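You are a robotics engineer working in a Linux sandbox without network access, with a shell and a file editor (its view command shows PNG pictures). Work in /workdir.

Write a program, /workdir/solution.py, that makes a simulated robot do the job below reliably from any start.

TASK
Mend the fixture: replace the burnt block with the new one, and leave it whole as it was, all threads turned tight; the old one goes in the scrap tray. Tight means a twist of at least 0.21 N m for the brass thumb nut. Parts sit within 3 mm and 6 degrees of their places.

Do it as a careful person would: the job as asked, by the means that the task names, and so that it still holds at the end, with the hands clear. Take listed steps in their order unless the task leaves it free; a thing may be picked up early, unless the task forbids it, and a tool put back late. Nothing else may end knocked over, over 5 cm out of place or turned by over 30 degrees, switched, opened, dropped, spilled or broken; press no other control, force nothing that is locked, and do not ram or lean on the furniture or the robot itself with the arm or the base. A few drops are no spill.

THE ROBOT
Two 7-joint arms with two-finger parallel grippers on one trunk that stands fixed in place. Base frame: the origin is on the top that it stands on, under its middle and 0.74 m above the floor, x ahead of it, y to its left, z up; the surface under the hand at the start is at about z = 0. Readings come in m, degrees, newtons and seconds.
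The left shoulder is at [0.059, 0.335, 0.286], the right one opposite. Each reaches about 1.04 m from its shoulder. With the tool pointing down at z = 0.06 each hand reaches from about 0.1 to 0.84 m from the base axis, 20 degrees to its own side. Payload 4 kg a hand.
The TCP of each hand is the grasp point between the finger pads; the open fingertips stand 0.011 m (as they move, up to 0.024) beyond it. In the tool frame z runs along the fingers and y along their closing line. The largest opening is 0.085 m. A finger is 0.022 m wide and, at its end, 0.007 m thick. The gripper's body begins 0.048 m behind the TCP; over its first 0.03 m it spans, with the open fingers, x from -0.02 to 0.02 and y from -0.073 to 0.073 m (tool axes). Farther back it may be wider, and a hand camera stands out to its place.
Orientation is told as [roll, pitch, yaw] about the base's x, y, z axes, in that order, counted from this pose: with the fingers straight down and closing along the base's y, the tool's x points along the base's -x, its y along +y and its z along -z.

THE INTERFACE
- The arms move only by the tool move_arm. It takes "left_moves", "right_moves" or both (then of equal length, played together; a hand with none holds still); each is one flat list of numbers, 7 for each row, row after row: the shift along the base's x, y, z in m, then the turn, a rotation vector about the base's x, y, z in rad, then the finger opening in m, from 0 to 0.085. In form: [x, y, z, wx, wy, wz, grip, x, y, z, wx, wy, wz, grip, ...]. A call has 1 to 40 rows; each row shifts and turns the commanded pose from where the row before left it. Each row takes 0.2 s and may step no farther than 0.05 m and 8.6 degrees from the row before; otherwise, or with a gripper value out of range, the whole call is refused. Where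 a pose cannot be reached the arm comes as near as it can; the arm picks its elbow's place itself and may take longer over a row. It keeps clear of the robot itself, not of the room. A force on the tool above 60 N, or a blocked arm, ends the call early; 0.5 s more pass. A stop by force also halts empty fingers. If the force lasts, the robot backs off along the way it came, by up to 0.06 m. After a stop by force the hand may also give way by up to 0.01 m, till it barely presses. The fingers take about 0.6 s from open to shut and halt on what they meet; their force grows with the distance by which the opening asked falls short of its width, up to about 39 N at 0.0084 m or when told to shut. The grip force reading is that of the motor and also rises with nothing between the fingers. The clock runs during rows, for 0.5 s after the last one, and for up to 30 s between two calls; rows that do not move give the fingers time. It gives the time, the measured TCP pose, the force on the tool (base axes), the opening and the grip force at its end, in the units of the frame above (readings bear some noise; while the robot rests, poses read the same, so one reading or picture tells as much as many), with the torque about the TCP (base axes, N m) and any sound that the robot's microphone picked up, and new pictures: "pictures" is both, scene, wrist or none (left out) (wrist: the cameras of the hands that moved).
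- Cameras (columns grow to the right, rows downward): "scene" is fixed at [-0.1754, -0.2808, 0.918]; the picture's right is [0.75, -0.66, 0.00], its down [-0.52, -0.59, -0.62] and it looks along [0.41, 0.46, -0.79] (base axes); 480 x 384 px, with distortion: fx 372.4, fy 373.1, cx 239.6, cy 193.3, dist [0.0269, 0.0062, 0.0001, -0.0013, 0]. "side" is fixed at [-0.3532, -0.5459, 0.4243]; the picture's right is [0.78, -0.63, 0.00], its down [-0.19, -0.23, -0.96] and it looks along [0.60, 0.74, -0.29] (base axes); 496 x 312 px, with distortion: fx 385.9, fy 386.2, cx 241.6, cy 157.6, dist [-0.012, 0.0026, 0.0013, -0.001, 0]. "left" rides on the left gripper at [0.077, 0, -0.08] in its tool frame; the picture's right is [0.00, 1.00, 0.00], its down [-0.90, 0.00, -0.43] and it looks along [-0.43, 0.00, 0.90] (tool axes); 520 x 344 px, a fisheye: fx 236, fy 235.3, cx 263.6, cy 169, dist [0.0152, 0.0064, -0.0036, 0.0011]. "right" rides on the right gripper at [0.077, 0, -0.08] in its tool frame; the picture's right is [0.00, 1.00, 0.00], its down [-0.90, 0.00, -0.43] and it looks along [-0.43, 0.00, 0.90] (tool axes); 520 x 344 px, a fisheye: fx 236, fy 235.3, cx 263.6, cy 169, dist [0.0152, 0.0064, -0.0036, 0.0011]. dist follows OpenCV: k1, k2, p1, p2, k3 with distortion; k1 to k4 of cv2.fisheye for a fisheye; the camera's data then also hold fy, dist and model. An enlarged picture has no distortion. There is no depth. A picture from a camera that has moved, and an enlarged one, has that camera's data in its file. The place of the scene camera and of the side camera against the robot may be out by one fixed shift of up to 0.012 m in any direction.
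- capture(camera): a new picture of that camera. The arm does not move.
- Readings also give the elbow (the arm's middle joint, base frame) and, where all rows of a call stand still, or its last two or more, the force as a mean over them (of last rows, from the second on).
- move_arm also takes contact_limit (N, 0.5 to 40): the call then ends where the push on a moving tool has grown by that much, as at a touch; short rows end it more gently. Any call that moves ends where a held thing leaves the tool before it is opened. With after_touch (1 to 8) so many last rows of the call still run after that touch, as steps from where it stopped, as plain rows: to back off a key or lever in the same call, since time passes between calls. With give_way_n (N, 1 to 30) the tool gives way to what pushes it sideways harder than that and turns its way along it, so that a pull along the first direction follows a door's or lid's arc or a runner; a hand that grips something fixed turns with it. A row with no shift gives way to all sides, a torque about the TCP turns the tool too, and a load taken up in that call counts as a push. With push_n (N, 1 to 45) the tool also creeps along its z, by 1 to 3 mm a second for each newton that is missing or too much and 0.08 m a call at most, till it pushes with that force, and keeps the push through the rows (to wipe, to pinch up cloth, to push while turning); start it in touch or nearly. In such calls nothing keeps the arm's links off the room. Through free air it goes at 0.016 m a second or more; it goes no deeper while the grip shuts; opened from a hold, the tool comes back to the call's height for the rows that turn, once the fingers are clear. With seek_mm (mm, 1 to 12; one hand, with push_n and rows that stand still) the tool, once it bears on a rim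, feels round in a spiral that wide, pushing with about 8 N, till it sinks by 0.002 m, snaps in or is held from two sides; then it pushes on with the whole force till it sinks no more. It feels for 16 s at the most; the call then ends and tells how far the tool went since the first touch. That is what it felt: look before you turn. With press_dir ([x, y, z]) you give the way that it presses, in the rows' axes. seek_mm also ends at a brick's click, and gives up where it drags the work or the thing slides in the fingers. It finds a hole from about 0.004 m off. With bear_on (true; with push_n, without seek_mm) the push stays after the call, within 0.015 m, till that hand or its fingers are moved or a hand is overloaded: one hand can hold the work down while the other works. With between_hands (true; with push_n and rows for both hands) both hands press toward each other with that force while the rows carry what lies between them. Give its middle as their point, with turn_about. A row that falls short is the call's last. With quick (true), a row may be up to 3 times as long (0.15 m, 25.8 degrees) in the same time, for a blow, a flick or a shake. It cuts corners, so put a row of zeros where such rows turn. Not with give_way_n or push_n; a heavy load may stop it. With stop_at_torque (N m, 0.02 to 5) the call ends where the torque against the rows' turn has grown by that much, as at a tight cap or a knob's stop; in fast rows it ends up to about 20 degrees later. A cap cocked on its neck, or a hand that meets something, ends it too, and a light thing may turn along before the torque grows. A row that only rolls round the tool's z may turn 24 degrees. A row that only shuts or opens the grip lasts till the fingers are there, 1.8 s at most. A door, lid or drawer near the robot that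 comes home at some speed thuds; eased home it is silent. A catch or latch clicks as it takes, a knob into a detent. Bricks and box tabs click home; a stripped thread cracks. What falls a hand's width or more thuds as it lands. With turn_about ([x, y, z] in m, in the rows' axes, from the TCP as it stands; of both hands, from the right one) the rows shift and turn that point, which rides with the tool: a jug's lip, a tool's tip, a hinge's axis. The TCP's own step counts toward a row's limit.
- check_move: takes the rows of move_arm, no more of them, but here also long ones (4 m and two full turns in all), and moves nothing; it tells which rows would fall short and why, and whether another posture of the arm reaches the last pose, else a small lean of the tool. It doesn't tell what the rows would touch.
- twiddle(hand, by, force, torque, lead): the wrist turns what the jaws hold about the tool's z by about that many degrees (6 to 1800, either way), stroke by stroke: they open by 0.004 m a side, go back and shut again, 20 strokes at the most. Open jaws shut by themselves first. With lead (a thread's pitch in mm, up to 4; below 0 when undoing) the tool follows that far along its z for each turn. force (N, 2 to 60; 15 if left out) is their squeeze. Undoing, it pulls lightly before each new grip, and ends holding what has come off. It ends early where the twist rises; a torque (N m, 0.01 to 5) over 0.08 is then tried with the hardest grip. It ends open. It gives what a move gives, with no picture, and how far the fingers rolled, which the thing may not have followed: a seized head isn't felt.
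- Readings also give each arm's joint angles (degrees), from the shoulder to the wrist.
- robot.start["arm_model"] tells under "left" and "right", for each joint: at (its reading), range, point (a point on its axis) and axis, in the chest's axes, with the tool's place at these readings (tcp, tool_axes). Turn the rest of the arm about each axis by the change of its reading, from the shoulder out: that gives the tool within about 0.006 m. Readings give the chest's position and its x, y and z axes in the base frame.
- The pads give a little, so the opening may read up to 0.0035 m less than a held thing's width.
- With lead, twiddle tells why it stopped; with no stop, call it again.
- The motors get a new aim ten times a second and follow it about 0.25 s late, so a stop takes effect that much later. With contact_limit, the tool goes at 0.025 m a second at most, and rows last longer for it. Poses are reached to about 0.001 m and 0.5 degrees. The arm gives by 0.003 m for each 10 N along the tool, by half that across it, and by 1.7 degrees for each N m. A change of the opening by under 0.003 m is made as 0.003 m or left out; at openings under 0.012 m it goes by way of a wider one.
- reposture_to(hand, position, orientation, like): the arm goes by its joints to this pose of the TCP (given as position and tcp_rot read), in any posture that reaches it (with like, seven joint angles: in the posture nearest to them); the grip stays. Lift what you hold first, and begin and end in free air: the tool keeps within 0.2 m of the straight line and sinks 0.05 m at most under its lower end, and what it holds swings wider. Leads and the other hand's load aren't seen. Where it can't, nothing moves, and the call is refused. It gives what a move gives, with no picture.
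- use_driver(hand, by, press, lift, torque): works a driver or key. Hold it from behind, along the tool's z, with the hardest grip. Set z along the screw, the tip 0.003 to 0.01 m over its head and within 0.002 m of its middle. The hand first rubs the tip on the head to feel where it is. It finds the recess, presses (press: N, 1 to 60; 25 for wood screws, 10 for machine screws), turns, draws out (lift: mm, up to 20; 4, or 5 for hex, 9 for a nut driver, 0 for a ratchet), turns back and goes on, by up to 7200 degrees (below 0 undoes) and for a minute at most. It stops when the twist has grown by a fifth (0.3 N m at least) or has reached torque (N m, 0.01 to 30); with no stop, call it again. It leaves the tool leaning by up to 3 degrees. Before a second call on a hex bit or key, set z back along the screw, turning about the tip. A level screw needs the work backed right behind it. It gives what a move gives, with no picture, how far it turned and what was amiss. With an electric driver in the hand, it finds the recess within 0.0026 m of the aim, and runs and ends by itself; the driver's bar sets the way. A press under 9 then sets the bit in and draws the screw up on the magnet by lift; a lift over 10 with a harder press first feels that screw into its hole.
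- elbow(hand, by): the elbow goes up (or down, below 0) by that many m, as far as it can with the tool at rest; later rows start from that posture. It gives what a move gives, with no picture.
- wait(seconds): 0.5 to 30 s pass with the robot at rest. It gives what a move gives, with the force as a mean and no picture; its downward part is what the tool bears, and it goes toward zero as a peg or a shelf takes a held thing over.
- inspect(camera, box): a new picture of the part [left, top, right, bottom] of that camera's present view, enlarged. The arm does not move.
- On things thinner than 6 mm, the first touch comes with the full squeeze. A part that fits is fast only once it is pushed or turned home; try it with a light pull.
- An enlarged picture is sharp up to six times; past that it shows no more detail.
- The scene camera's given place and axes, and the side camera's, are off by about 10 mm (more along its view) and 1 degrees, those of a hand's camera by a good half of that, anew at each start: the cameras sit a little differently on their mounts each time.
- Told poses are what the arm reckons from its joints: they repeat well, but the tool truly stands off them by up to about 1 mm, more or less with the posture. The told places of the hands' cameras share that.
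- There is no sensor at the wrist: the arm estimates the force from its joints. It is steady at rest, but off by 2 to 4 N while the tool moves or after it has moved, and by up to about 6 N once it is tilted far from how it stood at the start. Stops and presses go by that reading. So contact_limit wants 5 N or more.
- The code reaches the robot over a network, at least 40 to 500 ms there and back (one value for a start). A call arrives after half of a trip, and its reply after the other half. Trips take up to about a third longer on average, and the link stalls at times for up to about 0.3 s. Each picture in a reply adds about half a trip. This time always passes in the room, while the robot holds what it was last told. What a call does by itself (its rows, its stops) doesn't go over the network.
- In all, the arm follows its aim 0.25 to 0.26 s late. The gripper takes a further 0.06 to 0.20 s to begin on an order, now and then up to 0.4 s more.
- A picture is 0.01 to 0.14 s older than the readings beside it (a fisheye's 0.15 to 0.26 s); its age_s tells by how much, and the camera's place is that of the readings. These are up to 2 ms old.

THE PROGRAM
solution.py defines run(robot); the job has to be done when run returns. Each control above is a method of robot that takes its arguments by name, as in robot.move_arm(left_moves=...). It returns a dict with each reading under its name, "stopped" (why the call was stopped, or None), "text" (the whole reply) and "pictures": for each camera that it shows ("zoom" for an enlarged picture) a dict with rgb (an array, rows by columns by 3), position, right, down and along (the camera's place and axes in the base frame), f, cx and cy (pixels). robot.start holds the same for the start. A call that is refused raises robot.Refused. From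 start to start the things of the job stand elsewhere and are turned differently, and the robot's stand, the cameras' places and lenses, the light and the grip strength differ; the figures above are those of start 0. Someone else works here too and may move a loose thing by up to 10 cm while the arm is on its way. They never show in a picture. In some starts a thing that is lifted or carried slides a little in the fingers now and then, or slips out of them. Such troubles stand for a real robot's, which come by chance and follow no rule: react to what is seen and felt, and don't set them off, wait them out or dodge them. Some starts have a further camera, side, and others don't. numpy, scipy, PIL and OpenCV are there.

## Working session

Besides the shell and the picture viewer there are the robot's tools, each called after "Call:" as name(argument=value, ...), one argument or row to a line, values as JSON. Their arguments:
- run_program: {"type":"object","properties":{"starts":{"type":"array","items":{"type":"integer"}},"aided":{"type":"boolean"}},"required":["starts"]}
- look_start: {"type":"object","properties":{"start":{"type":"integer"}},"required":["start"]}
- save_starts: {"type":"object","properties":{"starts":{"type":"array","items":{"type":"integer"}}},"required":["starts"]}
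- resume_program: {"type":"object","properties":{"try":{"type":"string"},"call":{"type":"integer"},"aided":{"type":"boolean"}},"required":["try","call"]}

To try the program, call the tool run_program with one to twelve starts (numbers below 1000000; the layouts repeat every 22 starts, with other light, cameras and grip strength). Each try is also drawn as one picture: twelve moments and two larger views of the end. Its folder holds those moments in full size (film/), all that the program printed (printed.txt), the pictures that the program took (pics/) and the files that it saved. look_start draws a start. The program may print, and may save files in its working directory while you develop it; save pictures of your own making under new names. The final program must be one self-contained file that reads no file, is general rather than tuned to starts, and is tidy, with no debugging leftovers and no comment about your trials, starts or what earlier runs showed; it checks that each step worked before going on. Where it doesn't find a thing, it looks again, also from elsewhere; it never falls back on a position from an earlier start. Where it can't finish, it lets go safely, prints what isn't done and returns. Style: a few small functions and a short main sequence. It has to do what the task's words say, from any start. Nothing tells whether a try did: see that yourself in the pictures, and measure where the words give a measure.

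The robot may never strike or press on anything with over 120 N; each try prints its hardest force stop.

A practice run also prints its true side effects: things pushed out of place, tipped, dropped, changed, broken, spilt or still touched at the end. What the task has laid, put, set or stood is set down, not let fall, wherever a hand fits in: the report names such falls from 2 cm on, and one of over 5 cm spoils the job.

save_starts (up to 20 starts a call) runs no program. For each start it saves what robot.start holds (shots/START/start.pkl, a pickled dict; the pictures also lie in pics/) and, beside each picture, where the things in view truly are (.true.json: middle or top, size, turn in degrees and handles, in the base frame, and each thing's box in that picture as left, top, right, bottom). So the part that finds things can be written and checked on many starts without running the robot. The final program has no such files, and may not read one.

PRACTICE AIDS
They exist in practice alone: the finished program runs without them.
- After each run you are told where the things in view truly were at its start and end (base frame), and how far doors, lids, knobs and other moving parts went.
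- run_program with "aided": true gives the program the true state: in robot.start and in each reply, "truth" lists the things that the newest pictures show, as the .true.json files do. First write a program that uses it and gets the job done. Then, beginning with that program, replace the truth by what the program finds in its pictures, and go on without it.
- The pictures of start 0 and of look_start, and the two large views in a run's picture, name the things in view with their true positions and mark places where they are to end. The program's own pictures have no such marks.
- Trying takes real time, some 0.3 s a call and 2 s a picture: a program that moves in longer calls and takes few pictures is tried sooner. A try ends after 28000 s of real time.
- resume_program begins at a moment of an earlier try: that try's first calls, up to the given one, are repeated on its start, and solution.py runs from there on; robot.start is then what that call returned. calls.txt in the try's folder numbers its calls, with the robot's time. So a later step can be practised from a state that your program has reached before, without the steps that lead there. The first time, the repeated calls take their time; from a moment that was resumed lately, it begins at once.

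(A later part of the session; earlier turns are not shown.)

Call:
run_program(
  starts=[1,4,8,13,15,19],
  aided=true,
)

```text
start 1: the program ran to its end; ended at 129 s after 85 calls; force stops 0; side effects: none; picture: runs/011_start1/film.png
truly, at the start (base frame, m): fixture base middle [0.212, -0.045, 0.071], turned -87.0 degrees; new block middle [0.022, -0.139, 0.015], turned 172.0 degrees; blue nest plate middle [0.212, -0.045, 0.083], turned -87.0 degrees; black spacer middle [0.208, 0.03, 0.1], turned -87.0 degrees; black spacer middle [0.217, -0.12, 0.1], turned -87.0 degrees; press bar middle [0.212, -0.045, 0.112], turned -87.0 degrees; brass thumb nut middle [0.208, 0.03, 0.133], turned -87.0 degrees; brass thumb nut middle [0.217, -0.12, 0.133], turned -87.0 degrees; burnt block middle [0.212, -0.045, 0.067], turned -87.0 degrees; scrap tray top [0.235, -0.31, 0.004], turned -90.0 degrees; third left small parts cabinet drawer middle [0.565, -0.055, 0.412], slid to 0.0 (shut 0.0, open 0.125); bottom left small parts cabinet drawer middle [0.565, -0.055, 0.339], slid to 0.0 (shut 0.0, open 0.125); second left small parts cabinet drawer middle [0.565, -0.055, 0.485], slid to 0.0 (shut 0.0, open 0.125); bottom right small parts cabinet drawer middle [0.565, -0.346, 0.339], slid to 0.0 (shut 0.0, open 0.125); third right small parts cabinet drawer middle [0.565, -0.346, 0.412], slid to 0.0 (shut 0.0, open 0.125); second right small parts cabinet drawer middle [0.565, -0.346, 0.485], slid to 0.0 (shut 0.0, open 0.125)
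truly, at the end (base frame, m): fixture base middle [0.212, -0.045, 0.071], turned -87.0 degrees; new block middle [0.085, -0.19, 0.015], turned 132.0 degrees; blue nest plate middle [0.212, -0.045, 0.083], turned -87.0 degrees; black spacer middle [0.208, 0.03, 0.1], turned -87.0 degrees; black spacer middle [0.217, -0.12, 0.1], turned -87.0 degrees; press bar middle [0.212, -0.045, 0.112], turned -87.0 degrees; brass thumb nut middle [0.208, 0.03, 0.133], turned -87.0 degrees; brass thumb nut middle [0.217, -0.12, 0.133], turned -87.0 degrees; burnt block middle [0.212, -0.045, 0.067], turned -87.0 degrees; scrap tray top [0.235, -0.31, 0.004], turned -90.0 degrees; scrap tray middle [0.235, -0.31, 0.015], turned -90.0 degrees; top right small parts cabinet drawer middle [0.565, -0.346, 0.558], slid to 0.0 (shut 0.0, open 0.125); top third small parts cabinet drawer middle [0.565, -0.249, 0.558], slid to 0.0 (shut 0.0, open 0.125); second right small parts cabinet drawer middle [0.565, -0.346, 0.485], slid to 0.0 (shut 0.0, open 0.125); second third small parts cabinet drawer middle [0.565, -0.249, 0.485], slid to 0.0 (shut 0.0, open 0.125); third right small parts cabinet drawer middle [0.565, -0.346, 0.412], slid to 0.0 (shut 0.0, open 0.125)
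truly, parts that move: third left small parts cabinet drawer slides from 0 (shut) to 125 (open) mm: 0 at the start, 0 to 0 on the way, 0 at the end; bottom left small parts cabinet drawer slides from 0 (shut) to 125 (open) mm: 0 at the start, 0 to 0 on the way, 0 at the end; second left small parts cabinet drawer slides from 0 (shut) to 125 (open) mm: 0 at the start, 0 to 0 on the way, 0 at the end; bottom right small parts cabinet drawer slides from 0 (shut) to 125 (open) mm: 0 at the start, 0 to 0 on the way, 0 at the end; third right small parts cabinet drawer slides from 0 (shut) to 125 (open) mm: 0 at the start, 0 to 0 on the way, 0 at the end; second right small parts cabinet drawer slides from 0 (shut) to 125 (open) mm: 0 at the start, 0 to 0 on the way, 0 at the end; bottom third small parts cabinet drawer slides from 0 (shut) to 125 (open) mm: 0 at the start, 0 to 0 on the way, 0 at the end; third third small parts cabinet drawer slides from 0 (shut) to 125 (open) mm: 0 at the start, 0 to 0 on the way, 0 at the end
01 -2.000e-01 -2.284e+02] F [ 0.7 -1.  -2.5] o 0.0401 38.3 q [ 56  49 -65  78  44  80 -72] 
REL 4 up [-1.  0. 15.] 0 0 [0.085, -0.189, 0.19] 0.0401
   l 104.4 [ 0.2204 -0.1501  0.2047] [-1.000e-01 -2.000e-01 -2.284e+02] F [ 0.2 -1.3 -1. ] o 0.0401 37.1 q [ 38  49 -68  81  45  80 -58] 
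REL 4 far [-0.  0. 16.] 0 0 [0.22, -0.15, 0.189] 0.0401
   l 106.7 [ 0.0842 -0.1905  0.05  ] [ 0.000e+00 -1.000e-01 -2.284e+02] F [-0.1 -1.3 -1.4] o 0.0401 37.9 q [ 58  60 -57  88  55  63 -79] 
REL 4 back [-0. -0. 15.] 0 0 [0.084, -0.19, 0.035] 0.0401
   l 108.3 [ 0.0848 -0.1902  0.0305] [ 0.000e+00 -2.000e-01 -2.285e+02] F [-0.9 -1.6 -1.5] o 0.0401 37.3 q [ 58  62 -55  89  56  60 -80] 
REL 4 down [-1.  0. 16.] 0 1 [0.084, -0.19, 0.015] 0.0401
   l 109.7 [ 0.0851 -0.1903  0.0306] [ 0.000e+00 -2.000e-01 -2.284e+02] F [-0.8 -1.8 -0.7] o 0.0605 0.0 q [ 58  62 -55  89  56  60 -80] 
   l 111.6 [ 0.0855 -0.1897  0.2007] [ 0.000e+00 -2.000e-01 -2.284e+02] F [ 0.2 -1.3  0.9] o 0.0605 0.0 q [ 56  49 -65  78  44  79 -72] 
   l 114.4 [ 0.085  -0.1905  0.09  ] [-1.000e-01 -3.000e-01 -2.284e+02] F [ 0.1 -1.  -0.5] o 0.0605 0.0 q [ 57  57 -59  86  51  67 -77] 
   l 116.1 [ 0.0854 -0.1905  0.0297] [-1.000e-01 -2.000e-01 -2.284e+02] F [ 1.3 -1.1 -1.6] o 0.06 0.0 q [ 58  62 -55  89  56  61 -80] 
   l 117.5 [ 0.0854 -0.1903  0.0297] [ 0.000e+00 -2.000e-01 -2.279e+02] F [ 0.5 -1.8 -0.9] o 0.0401 37.5 q [ 58  62 -55  89  56  61 -81] 
REL 5 grip [-0.  0. 15.] 0 0 [0.085, -0.19, 0.015] 0.0401
   l 119.2 [ 0.0854 -0.1898  0.2057] [   0.    -0.3 -227.9] F [-0.1 -0.2 -2.9] o 0.0401 37.6 q [ 56  49 -64  78  43  80 -72] 
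REL 5 up [-1. -0. 15.] 0 0 [0.085, -0.189, 0.191] 0.0401
   l 120.8 [ 0.2207 -0.15    0.2056] [ 1.00e-01 -3.00e-01 -2.28e+02] F [-0.7 -2.1 -2.2] o 0.0401 37.4 q [ 38  48 -67  81  44  79 -58] 
REL 5 far [-0.  0. 15.] 0 0 [0.22, -0.15, 0.191] 0.0401
   l 123.2 [ 0.0849 -0.1904  0.0501] [ 1.000e-01 -2.000e-01 -2.284e+02] F [ 1.   0.  -1.4] o 0.0401 38.0 q [ 58  60 -57  88  54  62 -79] 
REL 5 back [-1.  0. 14.] 0 0 [0.084, -0.19, 0.036] 0.0401
   l 124.7 [ 0.0851 -0.1901  0.0299] [   0.    -0.3 -228.4] F [-0.6 -0.7 -0.6] o 0.0401 37.7 q [ 58  62 -55  89  56  60 -80] 
REL 5 down [-0.  0. 15.] 0 0 [0.085, -0.19, 0.015] 0.0401
   l 125.9 [ 0.0852 -0.1902  0.0302] [ 0.000e+00 -2.000e-01 -2.284e+02] F [-0.6 -0.7  0.5] o 0.06 0.0 q [ 58  62 -55  89  56  60 -80] 
   l 127.6 [ 0.0853 -0.1896  0.2009] [ 1.000e-01 -2.000e-01 -2.284e+02] F [ 1.5 -2.5 -0.2] o 0.06 0.1 q [ 56  49 -65  79  44  79 -72]

start 4: the program ran to its end; ended at 44 s after 27 calls; force stops 0; side effects: none; picture: runs/011_start4/film.png
truly, at the start (base frame, m): fixture base middle [0.201, 0.577, 0.071], turned -125.0 degrees; new block middle [0.038, 0.203, 0.015], turned 77.0 degrees; blue nest plate middle [0.201, 0.577, 0.083], turned -125.0 degrees; black spacer middle [0.244, 0.638, 0.1], turned -125.0 degrees; black spacer middle [0.158, 0.516, 0.1], turned -125.0 degrees; press bar middle [0.201, 0.577, 0.112], turned -125.0 degrees; brass thumb nut middle [0.244, 0.638, 0.133], turned -125.0 degrees; brass thumb nut middle [0.158, 0.516, 0.133], turned -125.0 degrees; burnt block middle [0.201, 0.577, 0.067], turned -125.0 degrees; scrap tray top [0.224, 0.304, 0.004], turned -86.0 degrees; third right small parts cabinet drawer middle [0.565, 0.154, 0.412], slid to 0.0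 (shut 0.0, open 0.125); bottom right small parts cabinet drawer middle [0.565, 0.154, 0.339], slid to 0.0 (shut 0.0, open 0.125); second right small parts cabinet drawer middle [0.565, 0.154, 0.485], slid to 0.0 (shut 0.0, open 0.125); third third small parts cabinet drawer middle [0.565, 0.251, 0.412], slid to 0.0 (shut 0.0, open 0.125); bottom third small parts cabinet drawer middle [0.565, 0.251, 0.339], slid to 0.0 (shut 0.0, open 0.125); top right small parts cabinet drawer middle [0.565, 0.154, 0.558], slid to 0.0 (shut 0.0, open 0.125)
truly, at the end (base frame, m): fixture base middle [0.201, 0.577, 0.071], turned -125.0 degrees; new block middle [0.01, 0.212, 0.015], turned 131.0 degrees; blue nest plate middle [0.201, 0.577, 0.083], turned -125.0 degrees; black spacer middle [0.244, 0.638, 0.1], turned -125.0 degrees; black spacer middle [0.158, 0.516, 0.1], turned -125.0 degrees; press bar middle [0.201, 0.577, 0.112], turned -125.0 degrees; brass thumb nut middle [0.244, 0.638, 0.133], turned -125.0 degrees; brass thumb nut middle [0.158, 0.516, 0.133], turned -125.0 degrees; burnt block middle [0.201, 0.577, 0.067], turned -125.0 degrees; scrap tray top [0.224, 0.304, 0.004], turned -86.0 degrees; top second small parts cabinet drawer middle [0.565, 0.348, 0.558], slid to 0.0 (shut 0.0, open 0.125); top third small parts cabinet drawer middle [0.565, 0.251, 0.558], slid to 0.0 (shut 0.0, open 0.125); second second small parts cabinet drawer middle [0.565, 0.348, 0.485], slid to 0.0 (shut 0.0, open 0.125); scrap tray middle [0.224, 0.304, 0.015], turned -86.0 degrees; top left small parts cabinet drawer middle [0.565, 0.445, 0.558], slid to 0.0 (shut 0.0, open 0.125); second third small parts cabinet drawer middle [0.565, 0.251, 0.485], slid to 0.0 (shut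 0.0, open 0.125)
truly, parts that move: third right small parts cabinet drawer slides from 0 (shut) to 125 (open) mm: 0 at the start, 0 to 0 on the way, 0 at the end; bottom right small parts cabinet drawer slides from 0 (shut) to 125 (open) mm: 0 at the start, 0 to 0 on the way, 0 at the end; second right small parts cabinet drawer slides from 0 (shut) to 125 (open) mm: 0 at the start, 0 to 0 on the way, 0 at the end; third third small parts cabinet drawer slides from 0 (shut) to 125 (open) mm: 0 at the start, 0 to 0 on the way, 0 at the end; bottom third small parts cabinet drawer slides from 0 (shut) to 125 (open) mm: 0 at the start, 0 to 0 on the way, 0 at the end; top right small parts cabinet drawer slides from 0 (shut) to 125 (open) mm: 0 at the start, 0 to 0 on the way, 0 at the end; top second small parts cabinet drawer slides from 0 (shut) to 125 (open) mm: 0 at the start, 0 to 0 on the way, 0 at the end; top third small parts cabinet drawer slides from 0 (shut) to 125 (open) mm: 0 at the start, 0 to 0 on the way, 0 at the end
 4.0 degrees; no clear posture reaches the last po
   r 24.9 [0.0378 0.2033 0.0899] [-0.1  0.2 77.3] F [ 2.  -1.   1.1] o 0.0603 0.3 q [ 72  49 -36  84  32  58 141] 
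   r 26.1 [0.0382 0.2036 0.0299] [-0.1  0.2 77.2] F [ 1.  -0.4 -0.8] o 0.0603 0.1 q [ 74  54 -33  86  35  51 138] 
   r 27.1 [0.0378 0.2032 0.03  ] [ 0.1  0.2 77.2] F [-0.1 -0.5  0.5] o 0.04 44.0 q [ 74  54 -34  86  35  51 138] 
REL 0 grip [ 0. -0. 15.] 0 0 [0.038, 0.203, 0.015] 0.04
   r 28.7 [0.0375 0.203  0.2047] [ 0.   0.3 77.2] F [ 1.2 -0.1 -1.2] o 0.04 43.7 q [ 70  42 -42  75  27  73 145] 
REL 0 up [-0. -0. 15.] 0 0 [0.038, 0.203, 0.19] 0.04
   r 32.5 [0.1009 0.1849 0.2056] [ -0.1   0.  -47.8] F [-0.9  0.7 -1.1] o 0.04 43.9 q [ 79  33 -10  80   6  67  42] 
   r 33.3 [0.101  0.185  0.2052] [ -0.1   0.  -47.7] F [-1.   0.7 -1. ] o 0.04 43.9 q [ 79  34 -10  80   6  67  42] 
REL 0 far [ 0.  0. 15.] 0 0 [0.101, 0.185, 0.19] 0.04
   r 38.6 [0.0109 0.2113 0.2046] [1.000e-01 0.000e+00 1.311e+02] F [ 0.7 -0.4 -2.3] o 0.04 43.9 q [ 63  63 -86  73  62  94 175] 
   r 39.4 [0.011  0.2112 0.205 ] [1.00e-01 0.00e+00 1.31e+02] F [ 1.  -0.7 -2.2] o 0.04 43.2 q [ 63  62 -86  73  62  94 175] 
REL 0 back [ 0.  0. 15.] 0 0 [0.011, 0.211, 0.19] 0.04
   r 40.8 [0.0112 0.2111 0.1845] [1.00e-01 0.00e+00 1.31e+02] F [ 0.8 -0.8 -0.6] o 0.04 43.8 q [ 63  64 -85  74  63  92 174] 
REL 0 down [-0.  0. 15.] 0 0 [0.011, 0.211, 0.17] 0.04
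   r 41.9 [0.0111 0.2111 0.1848] [1.00e-01 0.00e+00 1.31e+02] F [ 0.6 -0.8  0.7] o 0.0601 0.0 q [ 63  64 -85  74  63  92 174]  heard: thud
   r 42.6 [0.0111 0.2112 0.1891] [  0.2   0.  131. ] F [ 0.9 -1.  -0.4] o 0.0601 0.1 q [ 63  64 -85  74  63  92 175] 
   check right [ 0.01   0.212  0.03   0.     0.    -0.855] right hand would fall short: row 1 (row 1: the arm would meet the other arm; short by 0.004 m and 0.0 degrees; another posture of the arm reaches the 
   check right [ 0.01   0.212  0.03   0.     0.    -3.997] right hand would fall short: row 1, 8, 9, 10 (row 1: the arm would meet the other arm; short by 0.004 m and 0.0 degrees; another posture of the arm re
   check right [0.01  0.212 0.03  0.    0.    0.716] right hand would fall short: row 1 (row 1: the arm would meet the other arm; short by 0.004 m and 0.0 degrees; another posture of the arm reaches the 
   check right [ 0.01   0.212  0.03   0.     0.    -2.426] right hand would fall short: row 1, 8 (row 1: the arm would meet the other arm; short by 0.004 m and 0.0 degrees; another posture of the arm reaches t
RESULT none

start 8: the program ran to its end; ended at 132 s after 86 calls; force stops 0; side effects: none; picture: runs/011_start8/film.png
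truly, at the start (base frame, m): fixture base middle [0.234, -0.033, 0.071], turned -95.0 degrees; new block middle [-0.005, -0.223, 0.015], turned -71.0 degrees; blue nest plate middle [0.234, -0.033, 0.083], turned -95.0 degrees; black spacer middle [0.241, 0.042, 0.1], turned -95.0 degrees; black spacer middle [0.227, -0.108, 0.1], turned -95.0 degrees; press bar middle [0.234, -0.033, 0.112], turned -95.0 degrees; brass thumb nut middle [0.241, 0.042, 0.133], turned -95.0 degrees; brass thumb nut middle [0.227, -0.108, 0.133], turned -95.0 degrees; burnt block middle [0.234, -0.033, 0.067], turned -95.0 degrees; scrap tray top [0.235, -0.31, 0.004], turned -90.0 degrees; bottom left small parts cabinet drawer middle [0.565, -0.055, 0.339], slid to 0.0 (shut 0.0, open 0.125); third right small parts cabinet drawer middle [0.565, -0.346, 0.412], slid to 0.0 (shut 0.0, open 0.125); third third small parts cabinet drawer middle [0.565, -0.249, 0.412], slid to 0.0 (shut 0.0, open 0.125); bottom right small parts cabinet drawer middle [0.565, -0.346, 0.339], slid to 0.0 (shut 0.0, open 0.125); bottom third small parts cabinet drawer middle [0.565, -0.249, 0.339], slid to 0.0 (shut 0.0, open 0.125); third left small parts cabinet drawer middle [0.565, -0.055, 0.412], slid to 0.0 (shut 0.0, open 0.125)
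truly, at the end (base frame, m): fixture base middle [0.234, -0.033, 0.071], turned -95.0 degrees; new block middle [0.049, -0.14, 0.015], turned -75.0 degrees; blue nest plate middle [0.234, -0.033, 0.083], turned -95.0 degrees; black spacer middle [0.241, 0.042, 0.1], turned -95.0 degrees; black spacer middle [0.227, -0.108, 0.1], turned -95.0 degrees; press bar middle [0.234, -0.033, 0.112], turned -95.0 degrees; brass thumb nut middle [0.241, 0.042, 0.133], turned -95.0 degrees; brass thumb nut middle [0.227, -0.108, 0.133], turned -95.0 degrees; burnt block middle [0.234, -0.033, 0.067], turned -95.0 degrees; scrap tray top [0.235, -0.31, 0.004], turned -90.0 degrees; top right small parts cabinet drawer middle [0.565, -0.346, 0.558], slid to 0.0 (shut 0.0, open 0.125); top third small parts cabinet drawer middle [0.565, -0.249, 0.558], slid to 0.0 (shut 0.0, open 0.125); second right small parts cabinet drawer middle [0.565, -0.346, 0.485], slid to 0.0 (shut 0.0, open 0.125); second third small parts cabinet drawer middle [0.565, -0.249, 0.485], slid to 0.0 (shut 0.0, open 0.125); scrap tray middle [0.235, -0.31, 0.015], turned -90.0 degrees; third right small parts cabinet drawer middle [0.565, -0.346, 0.412], slid to 0.0 (shut 0.0, open 0.125)
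truly, parts that move: bottom left small parts cabinet drawer slides from 0 (shut) to 125 (open) mm: 0 at the start, 0 to 0 on the way, 0 at the end; third right small parts cabinet drawer slides from 0 (shut) to 125 (open) mm: 0 at the start, 0 to 0 on the way, 0 at the end; third third small parts cabinet drawer slides from 0 (shut) to 125 (open) mm: 0 at the start, 0 to 0 on the way, 0 at the end; bottom right small parts cabinet drawer slides from 0 (shut) to 125 (open) mm: 0 at the start, 0 to 0 on the way, 0 at the end; bottom third small parts cabinet drawer slides from 0 (shut) to 125 (open) mm: 0 at the start, 0 to 0 on the way, 0 at the end; third left small parts cabinet drawer slides from 0 (shut) to 125 (open) mm: 0 at the start, 0 to 0 on the way, 0 at the end; second right small parts cabinet drawer slides from 0 (shut) to 125 (open) mm: 0 at the start, 0 to 0 on the way, 0 at the end; second third small parts cabinet drawer slides from 0 (shut) to 125 (open) mm: 0 at the start, 0 to 0 on the way, 0 at the end
.2056] [   0.     0.  -253.9] F [ 0.3 -2.8 -1.9] o 0.0399 47.7 q [ 90  27  -2  91   1  62 -18] 
REL 4 up [ 1. -0. 15.] 0 180 [0.049, -0.14, 0.191] 0.0399
   l 105.8 [ 0.2197 -0.1491  0.205 ] [ 1.000e-01  0.000e+00 -2.539e+02] F [ 1.2 -2.2 -0.5] o 0.0399 47.8 q [71 31  0 83  0 66  3] 
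REL 4 far [-0. -0. 15.] 0 180 [0.22, -0.149, 0.19] 0.0399
   l 108.5 [ 0.0482 -0.1401  0.0502] [ 0.000e+00  1.000e-01 -2.539e+02] F [ 0.5 -0.9  0. ] o 0.0399 47.5 q [ 90  41  -2 101   2  39 -19] 
REL 4 back [-0.  0. 15.] 0 180 [0.048, -0.14, 0.035] 0.0399
   l 110.1 [ 0.0485 -0.1395  0.0301] [   0.     0.  -253.9] F [-0.6 -0.9  0.8] o 0.0399 47.9 q [ 90  43  -2 101   2  36 -19] 
REL 4 down [ 1. -0. 15.] 0 180 [0.049, -0.14, 0.015] 0.0399
   l 111.5 [ 0.0485 -0.1395  0.0303] [   0.     0.  -253.9] F [-0.7 -0.9  2. ] o 0.06 0.2 q [ 90  43  -2 101   2  36 -19] 
   l 113.5 [ 0.0489 -0.1393  0.2008] [ 0.000e+00  1.000e-01 -2.539e+02] F [0.1 0.  0.2] o 0.06 0.1 q [ 90  27  -2  91   1  62 -18] 
   l 116.5 [ 0.0487 -0.1396  0.0904] [ 0.000e+00  1.000e-01 -2.549e+02] F [ 0.9 -0.8 -1.4] o 0.06 0.1 q [ 90  36  -2  99   2  44 -18] 
   l 118.2 [ 0.049  -0.1399  0.0297] [ 0.000e+00  1.000e-01 -2.549e+02] F [ 0.4 -0.4  1.3] o 0.06 0.0 q [ 90  43  -2 101   3  36 -19] 
   l 119.4 [ 0.0488 -0.1394  0.0302] [ 1.000e-01  2.000e-01 -2.549e+02] F [-0.9 -0.3  1.1] o 0.0399 48.0 q [ 90  43  -2 102   3  35 -19] 
REL 5 grip [ 1. -0. 15.] 0 180 [0.049, -0.14, 0.015] 0.0399
   l 121.3 [ 0.0487 -0.139   0.2055] [ 0.000e+00  1.000e-01 -2.549e+02] F [ 0.4 -1.7 -1.3] o 0.0399 48.0 q [ 90  27  -2  91   1  62 -18] 
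REL 5 up [ 0. -0. 16.] 0 180 [0.049, -0.139, 0.19] 0.0399
   l 123.2 [ 0.2198 -0.1494  0.205 ] [ 1.000e-01  1.000e-01 -2.549e+02] F [ 0.  -0.5 -0.4] o 0.0399 48.0 q [71 31  0 83  0 65  4] 
REL 5 far [ 1. -0. 15.] 0 180 [0.22, -0.15, 0.19] 0.0399
   l 125.9 [ 0.0481 -0.1397  0.0499] [ 0.000e+00  2.000e-01 -2.549e+02] F [-2.   0.  -0.5] o 0.0399 47.9 q [ 90  41  -2 101   2  38 -18] 
REL 5 back [ 0.  0. 15.] 0 180 [0.048, -0.14, 0.035] 0.0399
   l 127.5 [ 0.0484 -0.1396  0.0306] [ 0.000e+00  1.000e-01 -2.549e+02] F [ 0.7 -1.2  0.1] o 0.0399 47.8 q [ 90  43  -2 102   2  36 -18] 
REL 5 down [ 1. -0. 16.] 0 180 [0.049, -0.14, 0.015] 0.0399
   l 128.7 [ 0.0484 -0.1397  0.0303] [ 0.000e+00  2.000e-01 -2.549e+02] F [ 0.5 -0.9  1.2] o 0.06 0.1 q [ 90  43  -2 102   2  36 -18] 
   l 130.7 [ 0.048  -0.1389  0.2004] [ 0.000e+00  1.000e-01 -2.549e+02] F [-0.8 -0.1  0.3] o 0.06 0.0 q [ 89  27  -3  91   2  62 -18]

start 13: the program ran to its end; ended at 136 s after 91 calls; force stops 0; side effects: none; picture: runs/011_start13/film.png
truly, at the start (base frame, m): fixture base middle [0.219, 0.119, 0.071], turned -80.0 degrees; new block middle [0.104, -0.185, 0.015], turned -103.0 degrees; blue nest plate middle [0.219, 0.119, 0.083], turned -80.0 degrees; black spacer middle [0.232, 0.045, 0.1], turned -80.0 degrees; press bar middle [0.219, 0.119, 0.112], turned -80.0 degrees; brass thumb nut middle [0.205, 0.192, 0.133], turned -80.0 degrees; brass thumb nut middle [0.232, 0.045, 0.133], turned -80.0 degrees; burnt block middle [0.219, 0.119, 0.067], turned -80.0 degrees; scrap tray top [0.235, -0.21, 0.004], turned -90.0 degrees; bottom second small parts cabinet drawer middle [0.565, -0.052, 0.339], slid to 0.0 (shut 0.0, open 0.125); third second small parts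 cabinet drawer middle [0.565, -0.052, 0.412], slid to 0.0 (shut 0.0, open 0.125); bottom left small parts cabinet drawer middle [0.565, 0.045, 0.339], slid to 0.0 (shut 0.0, open 0.125); third left small parts cabinet drawer middle [0.565, 0.045, 0.412], slid to 0.0 (shut 0.0, open 0.125); second second small parts cabinet drawer middle [0.565, -0.052, 0.485], slid to 0.0 (shut 0.0, open 0.125); second left small parts cabinet drawer middle [0.565, 0.045, 0.485], slid to 0.0 (shut 0.0, open 0.125); bottom third small parts cabinet drawer middle [0.565, -0.149, 0.339], slid to 0.0 (shut 0.0, open 0.125)
truly, at the end (base frame, m): fixture base middle [0.219, 0.119, 0.071], turned -80.0 degrees; new block middle [0.104, -0.185, 0.015], turned -103.0 degrees; blue nest plate middle [0.219, 0.119, 0.083], turned -80.0 degrees; black spacer middle [0.232, 0.045, 0.1], turned -80.0 degrees; press bar middle [0.219, 0.119, 0.112], turned -80.0 degrees; brass thumb nut middle [0.205, 0.192, 0.133], turned -80.0 degrees; brass thumb nut middle [0.232, 0.045, 0.133], turned -80.0 degrees; scrap tray top [0.235, -0.21, 0.004], turned -90.0 degrees; scrap tray middle [0.235, -0.21, 0.015], turned -90.0 degrees; top right small parts cabinet drawer middle [0.565, -0.246, 0.558], slid to 0.0 (shut 0.0, open 0.125); second right small parts cabinet drawer middle [0.565, -0.246, 0.485], slid to 0.0 (shut 0.0, open 0.125); top third small parts cabinet drawer middle [0.565, -0.149, 0.558], slid to 0.0 (shut 0.0, open 0.125); third right small parts cabinet drawer middle [0.565, -0.246, 0.412], slid to 0.0 (shut 0.0, open 0.125); second third small parts cabinet drawer middle [0.565, -0.149, 0.485], slid to 0.0 (shut 0.0, open 0.125); yellow flat plug middle [0.133, -0.468, 0.005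], turned -90.0 degrees; yellow lead middle [0.042, -0.489, 0.002]
truly, parts that move: bottom second small parts cabinet drawer slides from 0 (shut) to 125 (open) mm: 0 at the start, 0 to 0 on the way, 0 at the end; third second small parts cabinet drawer slides from 0 (shut) to 125 (open) mm: 0 at the start, 0 to 0 on the way, 0 at the end; bottom left small parts cabinet drawer slides from 0 (shut) to 125 (open) mm: 0 at the start, 0 to 0 on the way, 0 at the end; third left small parts cabinet drawer slides from 0 (shut) to 125 (open) mm: 0 at the start, 0 to 0 on the way, 0 at the end; second second small parts cabinet drawer slides from 0 (shut) to 125 (open) mm: 0 at the start, 0 to 0 on the way, 0 at the end; second left small parts cabinet drawer slides from 0 (shut) to 125 (open) mm: 0 at the start, 0 to 0 on the way, 0 at the end; bottom third small parts cabinet drawer slides from 0 (shut) to 125 (open) mm: 0 at the start, 0 to 0 on the way, 0 at the end; second right small parts cabinet drawer slides from 0 (shut) to 125 (open) mm: 0 at the start, 0 to 0 on the way, 0 at the end
0. 16.] 0 0 [0.22, -0.15, 0.19] 0.04
   l 110.3 [ 0.1038 -0.1857  0.0511] [ 1.000e-01  0.000e+00 -1.029e+02] F [ 0.3  0.6 -1.8] o 0.04 35.8 q [ -79  -48 -149   90  -30   50 -136] 
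REL 4 back [ 1. -1. 16.] 0 0 [0.103, -0.185, 0.035] 0.04
   l 111.9 [ 0.1041 -0.1854  0.0312] [ 1.000e-01  1.000e-01 -1.029e+02] F [ 0.5  0.2 -0.6] o 0.04 34.8 q [ -79  -50 -149   90  -32   48 -134] 
REL 4 down [ 0. -0. 16.] 0 0 [0.104, -0.185, 0.015] 0.04
   l 113.3 [ 0.1041 -0.1855  0.0312] [ 1.000e-01  1.000e-01 -1.029e+02] F [ 0.9 -0.7 -1. ] o 0.0604 0.1 q [ -79  -50 -149   90  -32   48 -134] 
   l 115.9 [ 0.1045 -0.1853  0.1997] [ 1.000e-01  1.000e-01 -1.029e+02] F [ 1.5 -0.2 -1.7] o 0.06 0.1 q [ -77  -37 -143   80  -22   70 -142] 
   check left [ 0.104 -0.185  0.03   0.     0.    -4.939] left hand would fall short: row 5, 6 (row 5: the arm would meet the other arm; short by 0.0 m and 18.0 degrees; another posture of the arm reaches the
   l 119.4 [ 0.1039 -0.1857  0.0902] [ 1.000e-01  1.000e-01 -1.029e+02] F [ 0.7 -0.9  0.4] o 0.0604 0.0 q [ -78  -45 -147   88  -28   55 -137] 
   l 121.8 [ 0.104  -0.1849  0.0303] [ 1.000e-01  1.000e-01 -1.029e+02] F [ 0.7 -2.2 -0.6] o 0.0604 0.1 q [ -80  -50 -150   90  -31   48 -135] 
   l 123.2 [ 0.1043 -0.1848  0.0302] [ 1.000e-01  1.000e-01 -1.029e+02] F [ 1.  -1.5 -1.5] o 0.04 34.9 q [ -80  -50 -150   90  -31   48 -135] 
REL 5 grip [-0. -0. 15.] 0 0 [0.104, -0.185, 0.015] 0.04
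   l 125.2 [ 0.1037 -0.185   0.2058] [ 1.000e-01  1.000e-01 -1.029e+02] F [ 0.2 -0.3 -1.6] o 0.04 35.0 q [ -76  -37 -143   80  -22   71 -142] 
REL 5 up [-0. -1. 15.] 0 0 [0.103, -0.185, 0.191] 0.04
   l 126.8 [ 0.2198 -0.1498  0.2055] [ 0.000e+00  1.000e-01 -1.029e+02] F [ 0.4  0.1 -1.2] o 0.04 34.7 q [ -89  -36 -143   82  -22   70 -128] 
REL 5 far [-0.  0. 15.] 0 0 [0.22, -0.15, 0.19] 0.04
   l 129.2 [ 0.104  -0.1854  0.05  ] [ 1.000e-01  1.000e-01 -1.029e+02] F [ 0.3  0.6 -2.2] o 0.04 34.5 q [ -79  -48 -149   90  -30   50 -136] 
REL 5 back [-1.  0. 15.] 0 0 [0.104, -0.186, 0.035] 0.04
   l 130.8 [ 0.1042 -0.1849  0.0302] [ 1.000e-01  1.000e-01 -1.029e+02] F [ 0.4 -0.2 -1.4] o 0.04 34.8 q [ -79  -50 -149   90  -32   48 -134] 
REL 5 down [-0. -0. 15.] 0 0 [0.104, -0.185, 0.015] 0.04
   l 132.1 [ 0.1042 -0.185   0.0303] [ 1.000e-01  1.000e-01 -1.029e+02] F [ 0.5 -0.2 -0.2] o 0.0604 0.1 q [ -79  -50 -149   90  -32   48 -134] 
   l 134.6 [ 0.1045 -0.1849  0.1994] [ 1.000e-01  1.000e-01 -1.029e+02] F [ 1.5 -0.6 -1.3] o 0.06 0.2 q [ -77  -37 -143   80  -22   70 -142]

start 15: the program ran to its end; ended at 120 s after 78 calls; force stops 0; side effects: none; picture: runs/011_start15/film.png
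truly, at the start (base frame, m): fixture base middle [0.175, 0.144, 0.071], turned -49.0 degrees; new block middle [0.066, -0.198, 0.015], turned -117.0 degrees; blue nest plate middle [0.175, 0.144, 0.083], turned -49.0 degrees; black spacer middle [0.125, 0.2, 0.1], turned -49.0 degrees; black spacer middle [0.224, 0.087, 0.1], turned -49.0 degrees; press bar middle [0.175, 0.144, 0.112], turned -49.0 degrees; brass thumb nut middle [0.125, 0.2, 0.133], turned -49.0 degrees; brass thumb nut middle [0.224, 0.087, 0.133], turned -49.0 degrees; burnt block middle [0.175, 0.144, 0.067], turned -49.0 degrees; scrap tray top [0.22, -0.121, 0.004], turned 69.0 degrees; bottom left small parts cabinet drawer middle [0.565, 0.045, 0.339], slid to 0.0 (shut 0.0, open 0.125); bottom second small parts cabinet drawer middle [0.565, -0.052, 0.339], slid to 0.0 (shut 0.0, open 0.125); third left small parts cabinet drawer middle [0.565, 0.045, 0.412], slid to 0.0 (shut 0.0, open 0.125); leaflet middle [0.452, 0.077, 0.133], turned -94.0 degrees; third second small parts cabinet drawer middle [0.565, -0.052, 0.412], slid to 0.0 (shut 0.0, open 0.125); second left small parts cabinet drawer middle [0.565, 0.045, 0.485], slid to 0.0 (shut 0.0, open 0.125)
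truly, at the end (base frame, m): fixture base middle [0.175, 0.144, 0.071], turned -49.0 degrees; new block middle [0.103, -0.236, 0.015], turned -125.0 degrees; blue nest plate middle [0.175, 0.144, 0.083], turned -49.0 degrees; black spacer middle [0.125, 0.2, 0.1], turned -49.0 degrees; black spacer middle [0.224, 0.087, 0.1], turned -49.0 degrees; press bar middle [0.175, 0.144, 0.112], turned -49.0 degrees; brass thumb nut middle [0.125, 0.2, 0.133], turned -49.0 degrees; brass thumb nut middle [0.224, 0.087, 0.133], turned -49.0 degrees; burnt block middle [0.175, 0.144, 0.067], turned -49.0 degrees; scrap tray top [0.22, -0.121, 0.004], turned 69.0 degrees; scrap tray middle [0.22, -0.121, 0.015], turned 69.0 degrees; top right small parts cabinet drawer middle [0.565, -0.246, 0.558], slid to 0.0 (shut 0.0, open 0.125); yellow flat plug middle [0.133, -0.468, 0.005], turned -90.0 degrees; second right small parts cabinet drawer middle [0.565, -0.246, 0.485], slid to 0.0 (shut 0.0, open 0.125); yellow lead middle [0.042, -0.489, 0.002]; yellow barrel plug middle [0.133, -0.508, 0.006], turned -90.0 degrees
truly, parts that move: bottom left small parts cabinet drawer slides from 0 (shut) to 125 (open) mm: 0 at the start, 0 to 0 on the way, 0 at the end; bottom second small parts cabinet drawer slides from 0 (shut) to 125 (open) mm: 0 at the start, 0 to 0 on the way, 0 at the end; third left small parts cabinet drawer slides from 0 (shut) to 125 (open) mm: 0 at the start, 0 to 0 on the way, 0 at the end; third second small parts cabinet drawer slides from 0 (shut) to 125 (open) mm: 0 at the start, 0 to 0 on the way, 0 at the end; second left small parts cabinet drawer slides from 0 (shut) to 125 (open) mm: 0 at the start, 0 to 0 on the way, 0 at the end; second right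 small parts cabinet drawer slides from 0 (shut) to 125 (open) mm: 0 at the start, 0 to 0 on the way, 0 at the end; third right small parts cabinet drawer slides from 0 (shut) to 125 (open) mm: 0 at the start, 0 to 0 on the way, 0 at the end; top right small parts cabinet drawer slides from 0 (shut) to 125 (open) mm: 0 at the start, 0 to 0 on the way, 0 at the end
0.04 47.2 q [  95   47    9   88   -9   45 -146] stopped in row 1 (left hand): the force on the tool changed by as much as was asked; the commanded pose now lies on the row's line, as far along as the tool got
REL 3 down [ 0. -0. 24.] 0 0 [0.063, -0.198, 0.015] 0.04
   l 101.0 [ 0.0633 -0.1987  0.0385] [   0.     0.2 -116.9] F [ 0.3 -1.3  0.9] o 0.0602 0.1 q [  95   47    9   88   -9   45 -146] 
   l 103.1 [ 0.0631 -0.1983  0.2002] [   0.     0.2 -116.9] F [0.2 1.1 0.9] o 0.0602 0.0 q [  96   35   11   78   -7   68 -147] 
RESULT after {'name': 'new block', 'centre': [0.063, -0.198, 0.015], 'size': [0.072, 0.04, 0.03], 'yaw': -117.0, 'tilt': 0, 'foot_top_z': [0.0, 0.03]}
   check left [ 0.063 -0.198  0.03   0.     0.    -5.184] left hand would fall short: row 2, 3, 4, 5, 6 (row 2: the arm would meet the other arm; short by 0.0 m and 5.0 degrees; no clear posture reaches the l
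   l 107.0 [ 0.063  -0.1984  0.0904] [-1.000e-01 -4.000e-01 -1.169e+02] F [-0.3 -0.8  1.1] o 0.0602 0.0 q [  95   42   10   87   -9   51 -146] 
   l 109.1 [ 0.0635 -0.198   0.0306] [   0.    -0.3 -116.8] F [-0.7 -0.3  0.4] o 0.0602 0.1 q [  95   48    9   89  -10   43 -144] 
   l 110.5 [ 0.0634 -0.1975  0.0306] [-1.000e-01 -3.000e-01 -1.169e+02] F [-1.1  0.   1.1] o 0.04 46.8 q [  95   48    9   89  -10   43 -144] 
REL 4 grip [-1. -0. 16.] 0 0 [0.063, -0.198, 0.015] 0.04
   l 112.3 [ 0.0631 -0.1976  0.1786] [   0.    -0.3 -116.9] F [-0.5 -0.8  0.2] o 0.0198 0.1 q [  96   36   12   81   -8   64 -146] stopped in row 5 (left hand): the held thing left the tool; the commanded pose is now the measured one
REL 4 up [  0.   1. 164.] 0 -12 [0.064, -0.199, 0.015] 0.0198
   l 113.8 [ 0.0631 -0.1976  0.1787] [   0.    -0.3 -116.9] F [-0.6 -0.7  0.3] o 0.0602 0.0 q [  96   36   12   81   -8   64 -146] 
   l 114.9 [ 0.0633 -0.1974  0.2007] [   0.    -0.3 -116.9] F [-0.2 -0.6 -1.6] o 0.0602 0.0 q [  96   34   12   79   -7   67 -147] 
RESULT after {'name': 'new block', 'centre': [0.064, -0.199, 0.015], 'size': [0.072, 0.04, 0.03], 'yaw': -129.0, 'tilt': 0, 'foot_top_z': [0.0, 0.03]}
   check left [ 0.064 -0.199  0.03   0.     0.    -5.393] left hand would fall short: row 3, 4, 5, 6, 7 (row 3: the arm would meet the other arm; short by 0.0 m and 36.0 degrees; no clear posture reaches the 
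   l 119.2 [ 0.0638 -0.1993  0.09  ] [-1.00e-01 -3.00e-01 -1.29e+02] F [ 0.  -1.3  0.7] o 0.0602 0.1 q [  94   42    8   87   -7   51 -135] 
RESULT moved [0.064, -0.199, 0.015] -129.0 [0.103, -0.236, 0.015] -125.0 5

start 19: the program ran to its end; ended at 21 s after 11 calls; force stops 0; side effects: none; picture: runs/011_start19/film.png
truly, at the start (base frame, m): fixture base middle [0.167, 0.029, 0.071], turned -119.0 degrees; new block middle [0.08, -0.208, 0.015], turned -110.0 degrees; blue nest plate middle [0.167, 0.029, 0.083], turned -119.0 degrees; black spacer middle [0.204, 0.095, 0.1], turned -119.0 degrees; black spacer middle [0.131, -0.037, 0.1], turned -119.0 degrees; press bar middle [0.167, 0.029, 0.112], turned -119.0 degrees; brass thumb nut middle [0.204, 0.095, 0.133], turned -119.0 degrees; brass thumb nut middle [0.131, -0.037, 0.133], turned -119.0 degrees; burnt block middle [0.167, 0.029, 0.067], turned -119.0 degrees; scrap tray top [0.235, -0.21, 0.004], turned -90.0 degrees; bottom right small parts cabinet drawer middle [0.565, -0.245, 0.339], slid to 0.0 (shut 0.0, open 0.125); third right small parts cabinet drawer middle [0.565, -0.245, 0.412], slid to 0.0 (shut 0.0, open 0.125); bottom third small parts cabinet drawer middle [0.565, -0.148, 0.339], slid to 0.0 (shut 0.0, open 0.125); third third small parts cabinet drawer middle [0.565, -0.148, 0.412], slid to 0.0 (shut 0.0, open 0.125); second right small parts cabinet drawer middle [0.565, -0.245, 0.485], slid to 0.0 (shut 0.0, open 0.125); second third small parts cabinet drawer middle [0.565, -0.148, 0.485], slid to 0.0 (shut 0.0, open 0.125)
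truly, at the end (base frame, m): fixture base middle [0.167, 0.029, 0.071], turned -119.0 degrees; new block middle [0.08, -0.208, 0.015], turned -110.0 degrees; blue nest plate middle [0.167, 0.029, 0.083], turned -119.0 degrees; black spacer middle [0.204, 0.095, 0.1], turned -119.0 degrees; black spacer middle [0.131, -0.037, 0.1], turned -119.0 degrees; press bar middle [0.167, 0.029, 0.112], turned -119.0 degrees; brass thumb nut middle [0.204, 0.095, 0.133], turned -119.0 degrees; brass thumb nut middle [0.131, -0.037, 0.133], turned -119.0 degrees; burnt block middle [0.167, 0.029, 0.067], turned -119.0 degrees; scrap tray top [0.235, -0.21, 0.004], turned -90.0 degrees; top right small parts cabinet drawer middle [0.565, -0.245, 0.558], slid to 0.0 (shut 0.0, open 0.125); second right small parts cabinet drawer middle [0.565, -0.245, 0.485], slid to 0.0 (shut 0.0, open 0.125); top third small parts cabinet drawer middle [0.565, -0.148, 0.558], slid to 0.0 (shut 0.0, open 0.125); third right small parts cabinet drawer middle [0.565, -0.245, 0.412], slid to 0.0 (shut 0.0, open 0.125); second third small parts cabinet drawer middle [0.565, -0.148, 0.485], slid to 0.0 (shut 0.0, open 0.125); third third small parts cabinet drawer middle [0.565, -0.148, 0.412], slid to 0.0 (shut 0.0, open 0.125)
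truly, parts that move: bottom right small parts cabinet drawer slides from 0 (shut) to 125 (open) mm: 0 at the start, 0 to 0 on the way, 0 at the end; third right small parts cabinet drawer slides from 0 (shut) to 125 (open) mm: 0 at the start, 0 to 0 on the way, 0 at the end; bottom third small parts cabinet drawer slides from 0 (shut) to 125 (open) mm: 0 at the start, 0 to 0 on the way, 0 at the end; third third small parts cabinet drawer slides from 0 (shut) to 125 (open) mm: 0 at the start, 0 to 0 on the way, 0 at the end; second right small parts cabinet drawer slides from 0 (shut) to 125 (open) mm: 0 at the start, 0 to 0 on the way, 0 at the end; second third small parts cabinet drawer slides from 0 (shut) to 125 (open) mm: 0 at the start, 0 to 0 on the way, 0 at the end; top right small parts cabinet drawer slides from 0 (shut) to 125 (open) mm: 0 at the start, 0 to 0 on the way, 0 at the end; top third small parts cabinet drawer slides from 0 (shut) to 125 (open) mm: 0 at the start, 0 to 0 on the way, 0 at the end
   l 0.0 [0.3438 0.152  0.407 ] [ 0.0e+00  1.0e-01 -3.6e+02] F [0. 0. 0.] o 0.0852 0.0 q [ 11   4 -22  85   1  92 146] 
   r 0.0 [ 0.4025 -0.2228  0.3632] [0. 0. 0.] F [0. 0. 0.] o 0.0852 0.0 q [-40  27 -88  88  27  91 133] 
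   l 5.2 [0.27   0.3301 0.4502] [   0.2    0.  -180. ] F [ 1.6 -0.9 -0.6] o 0.0852 0.1 q [-21 -14 -14  91  -3 102   7] 
   l 7.0 [0.2901 0.3305 0.5797] [ 1.0e-01  2.0e+01 -1.8e+02] F [-0.7 -0.4  0.1] o 0.0852 0.1 q [ -1 -18   0  72   0 106   1] 
   r 12.5 [ 0.2695 -0.3307  0.4507] [ 1.000e-01  2.000e-01 -1.804e+02] F [-0.5 -0.1  0.4] o 0.0852 0.1 q [-130   16 -145   91   10  102  -14] 
   r 19.8 [ 0.2898 -0.3295  0.5796] [ 1.00e-01  2.01e+01 -1.80e+02] F [-0.7  1.2 -0.7] o 0.0852 0.1 q [ -1 -18   0  72   0 106   1] 
{'name': 'new block', 'centre': [0.08, -0.208, 0.015], 'size': [0.072, 0.04, 0.03], 'yaw': -110.0, 'tilt': 0, 'foot_top_z': [0.0, 0.03]}
   check left [ 0.08  -0.208  0.03   0.     0.    -5.061] left hand would fall short: row 4, 5 (row 4: the arm would meet the other arm; short by 0.038 m and 6.0 degrees; no clear posture reaches the last pos
   check left [ 0.08  -0.208  0.03   0.     0.    -1.92 ] left hand would fall short: row 4 (row 4: the arm would meet the other arm; short by 0.153 m and 0.0 degrees; another posture of the arm reaches the l
   check left [ 0.08  -0.208  0.03   0.     0.    -6.632] left hand would fall short: row 6, 7 (row 6: the arm would meet the other arm; short by 0.02 m and 6.0 degrees; no clear posture reaches the last pose
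   check left [ 0.08  -0.208  0.03   0.     0.    -3.491] left hand would fall short: row 3, 4 (row 3: the arm would meet the other arm; short by 0.022 m and 1.0 degrees; no clear posture reaches the last pos
RESULT none
```

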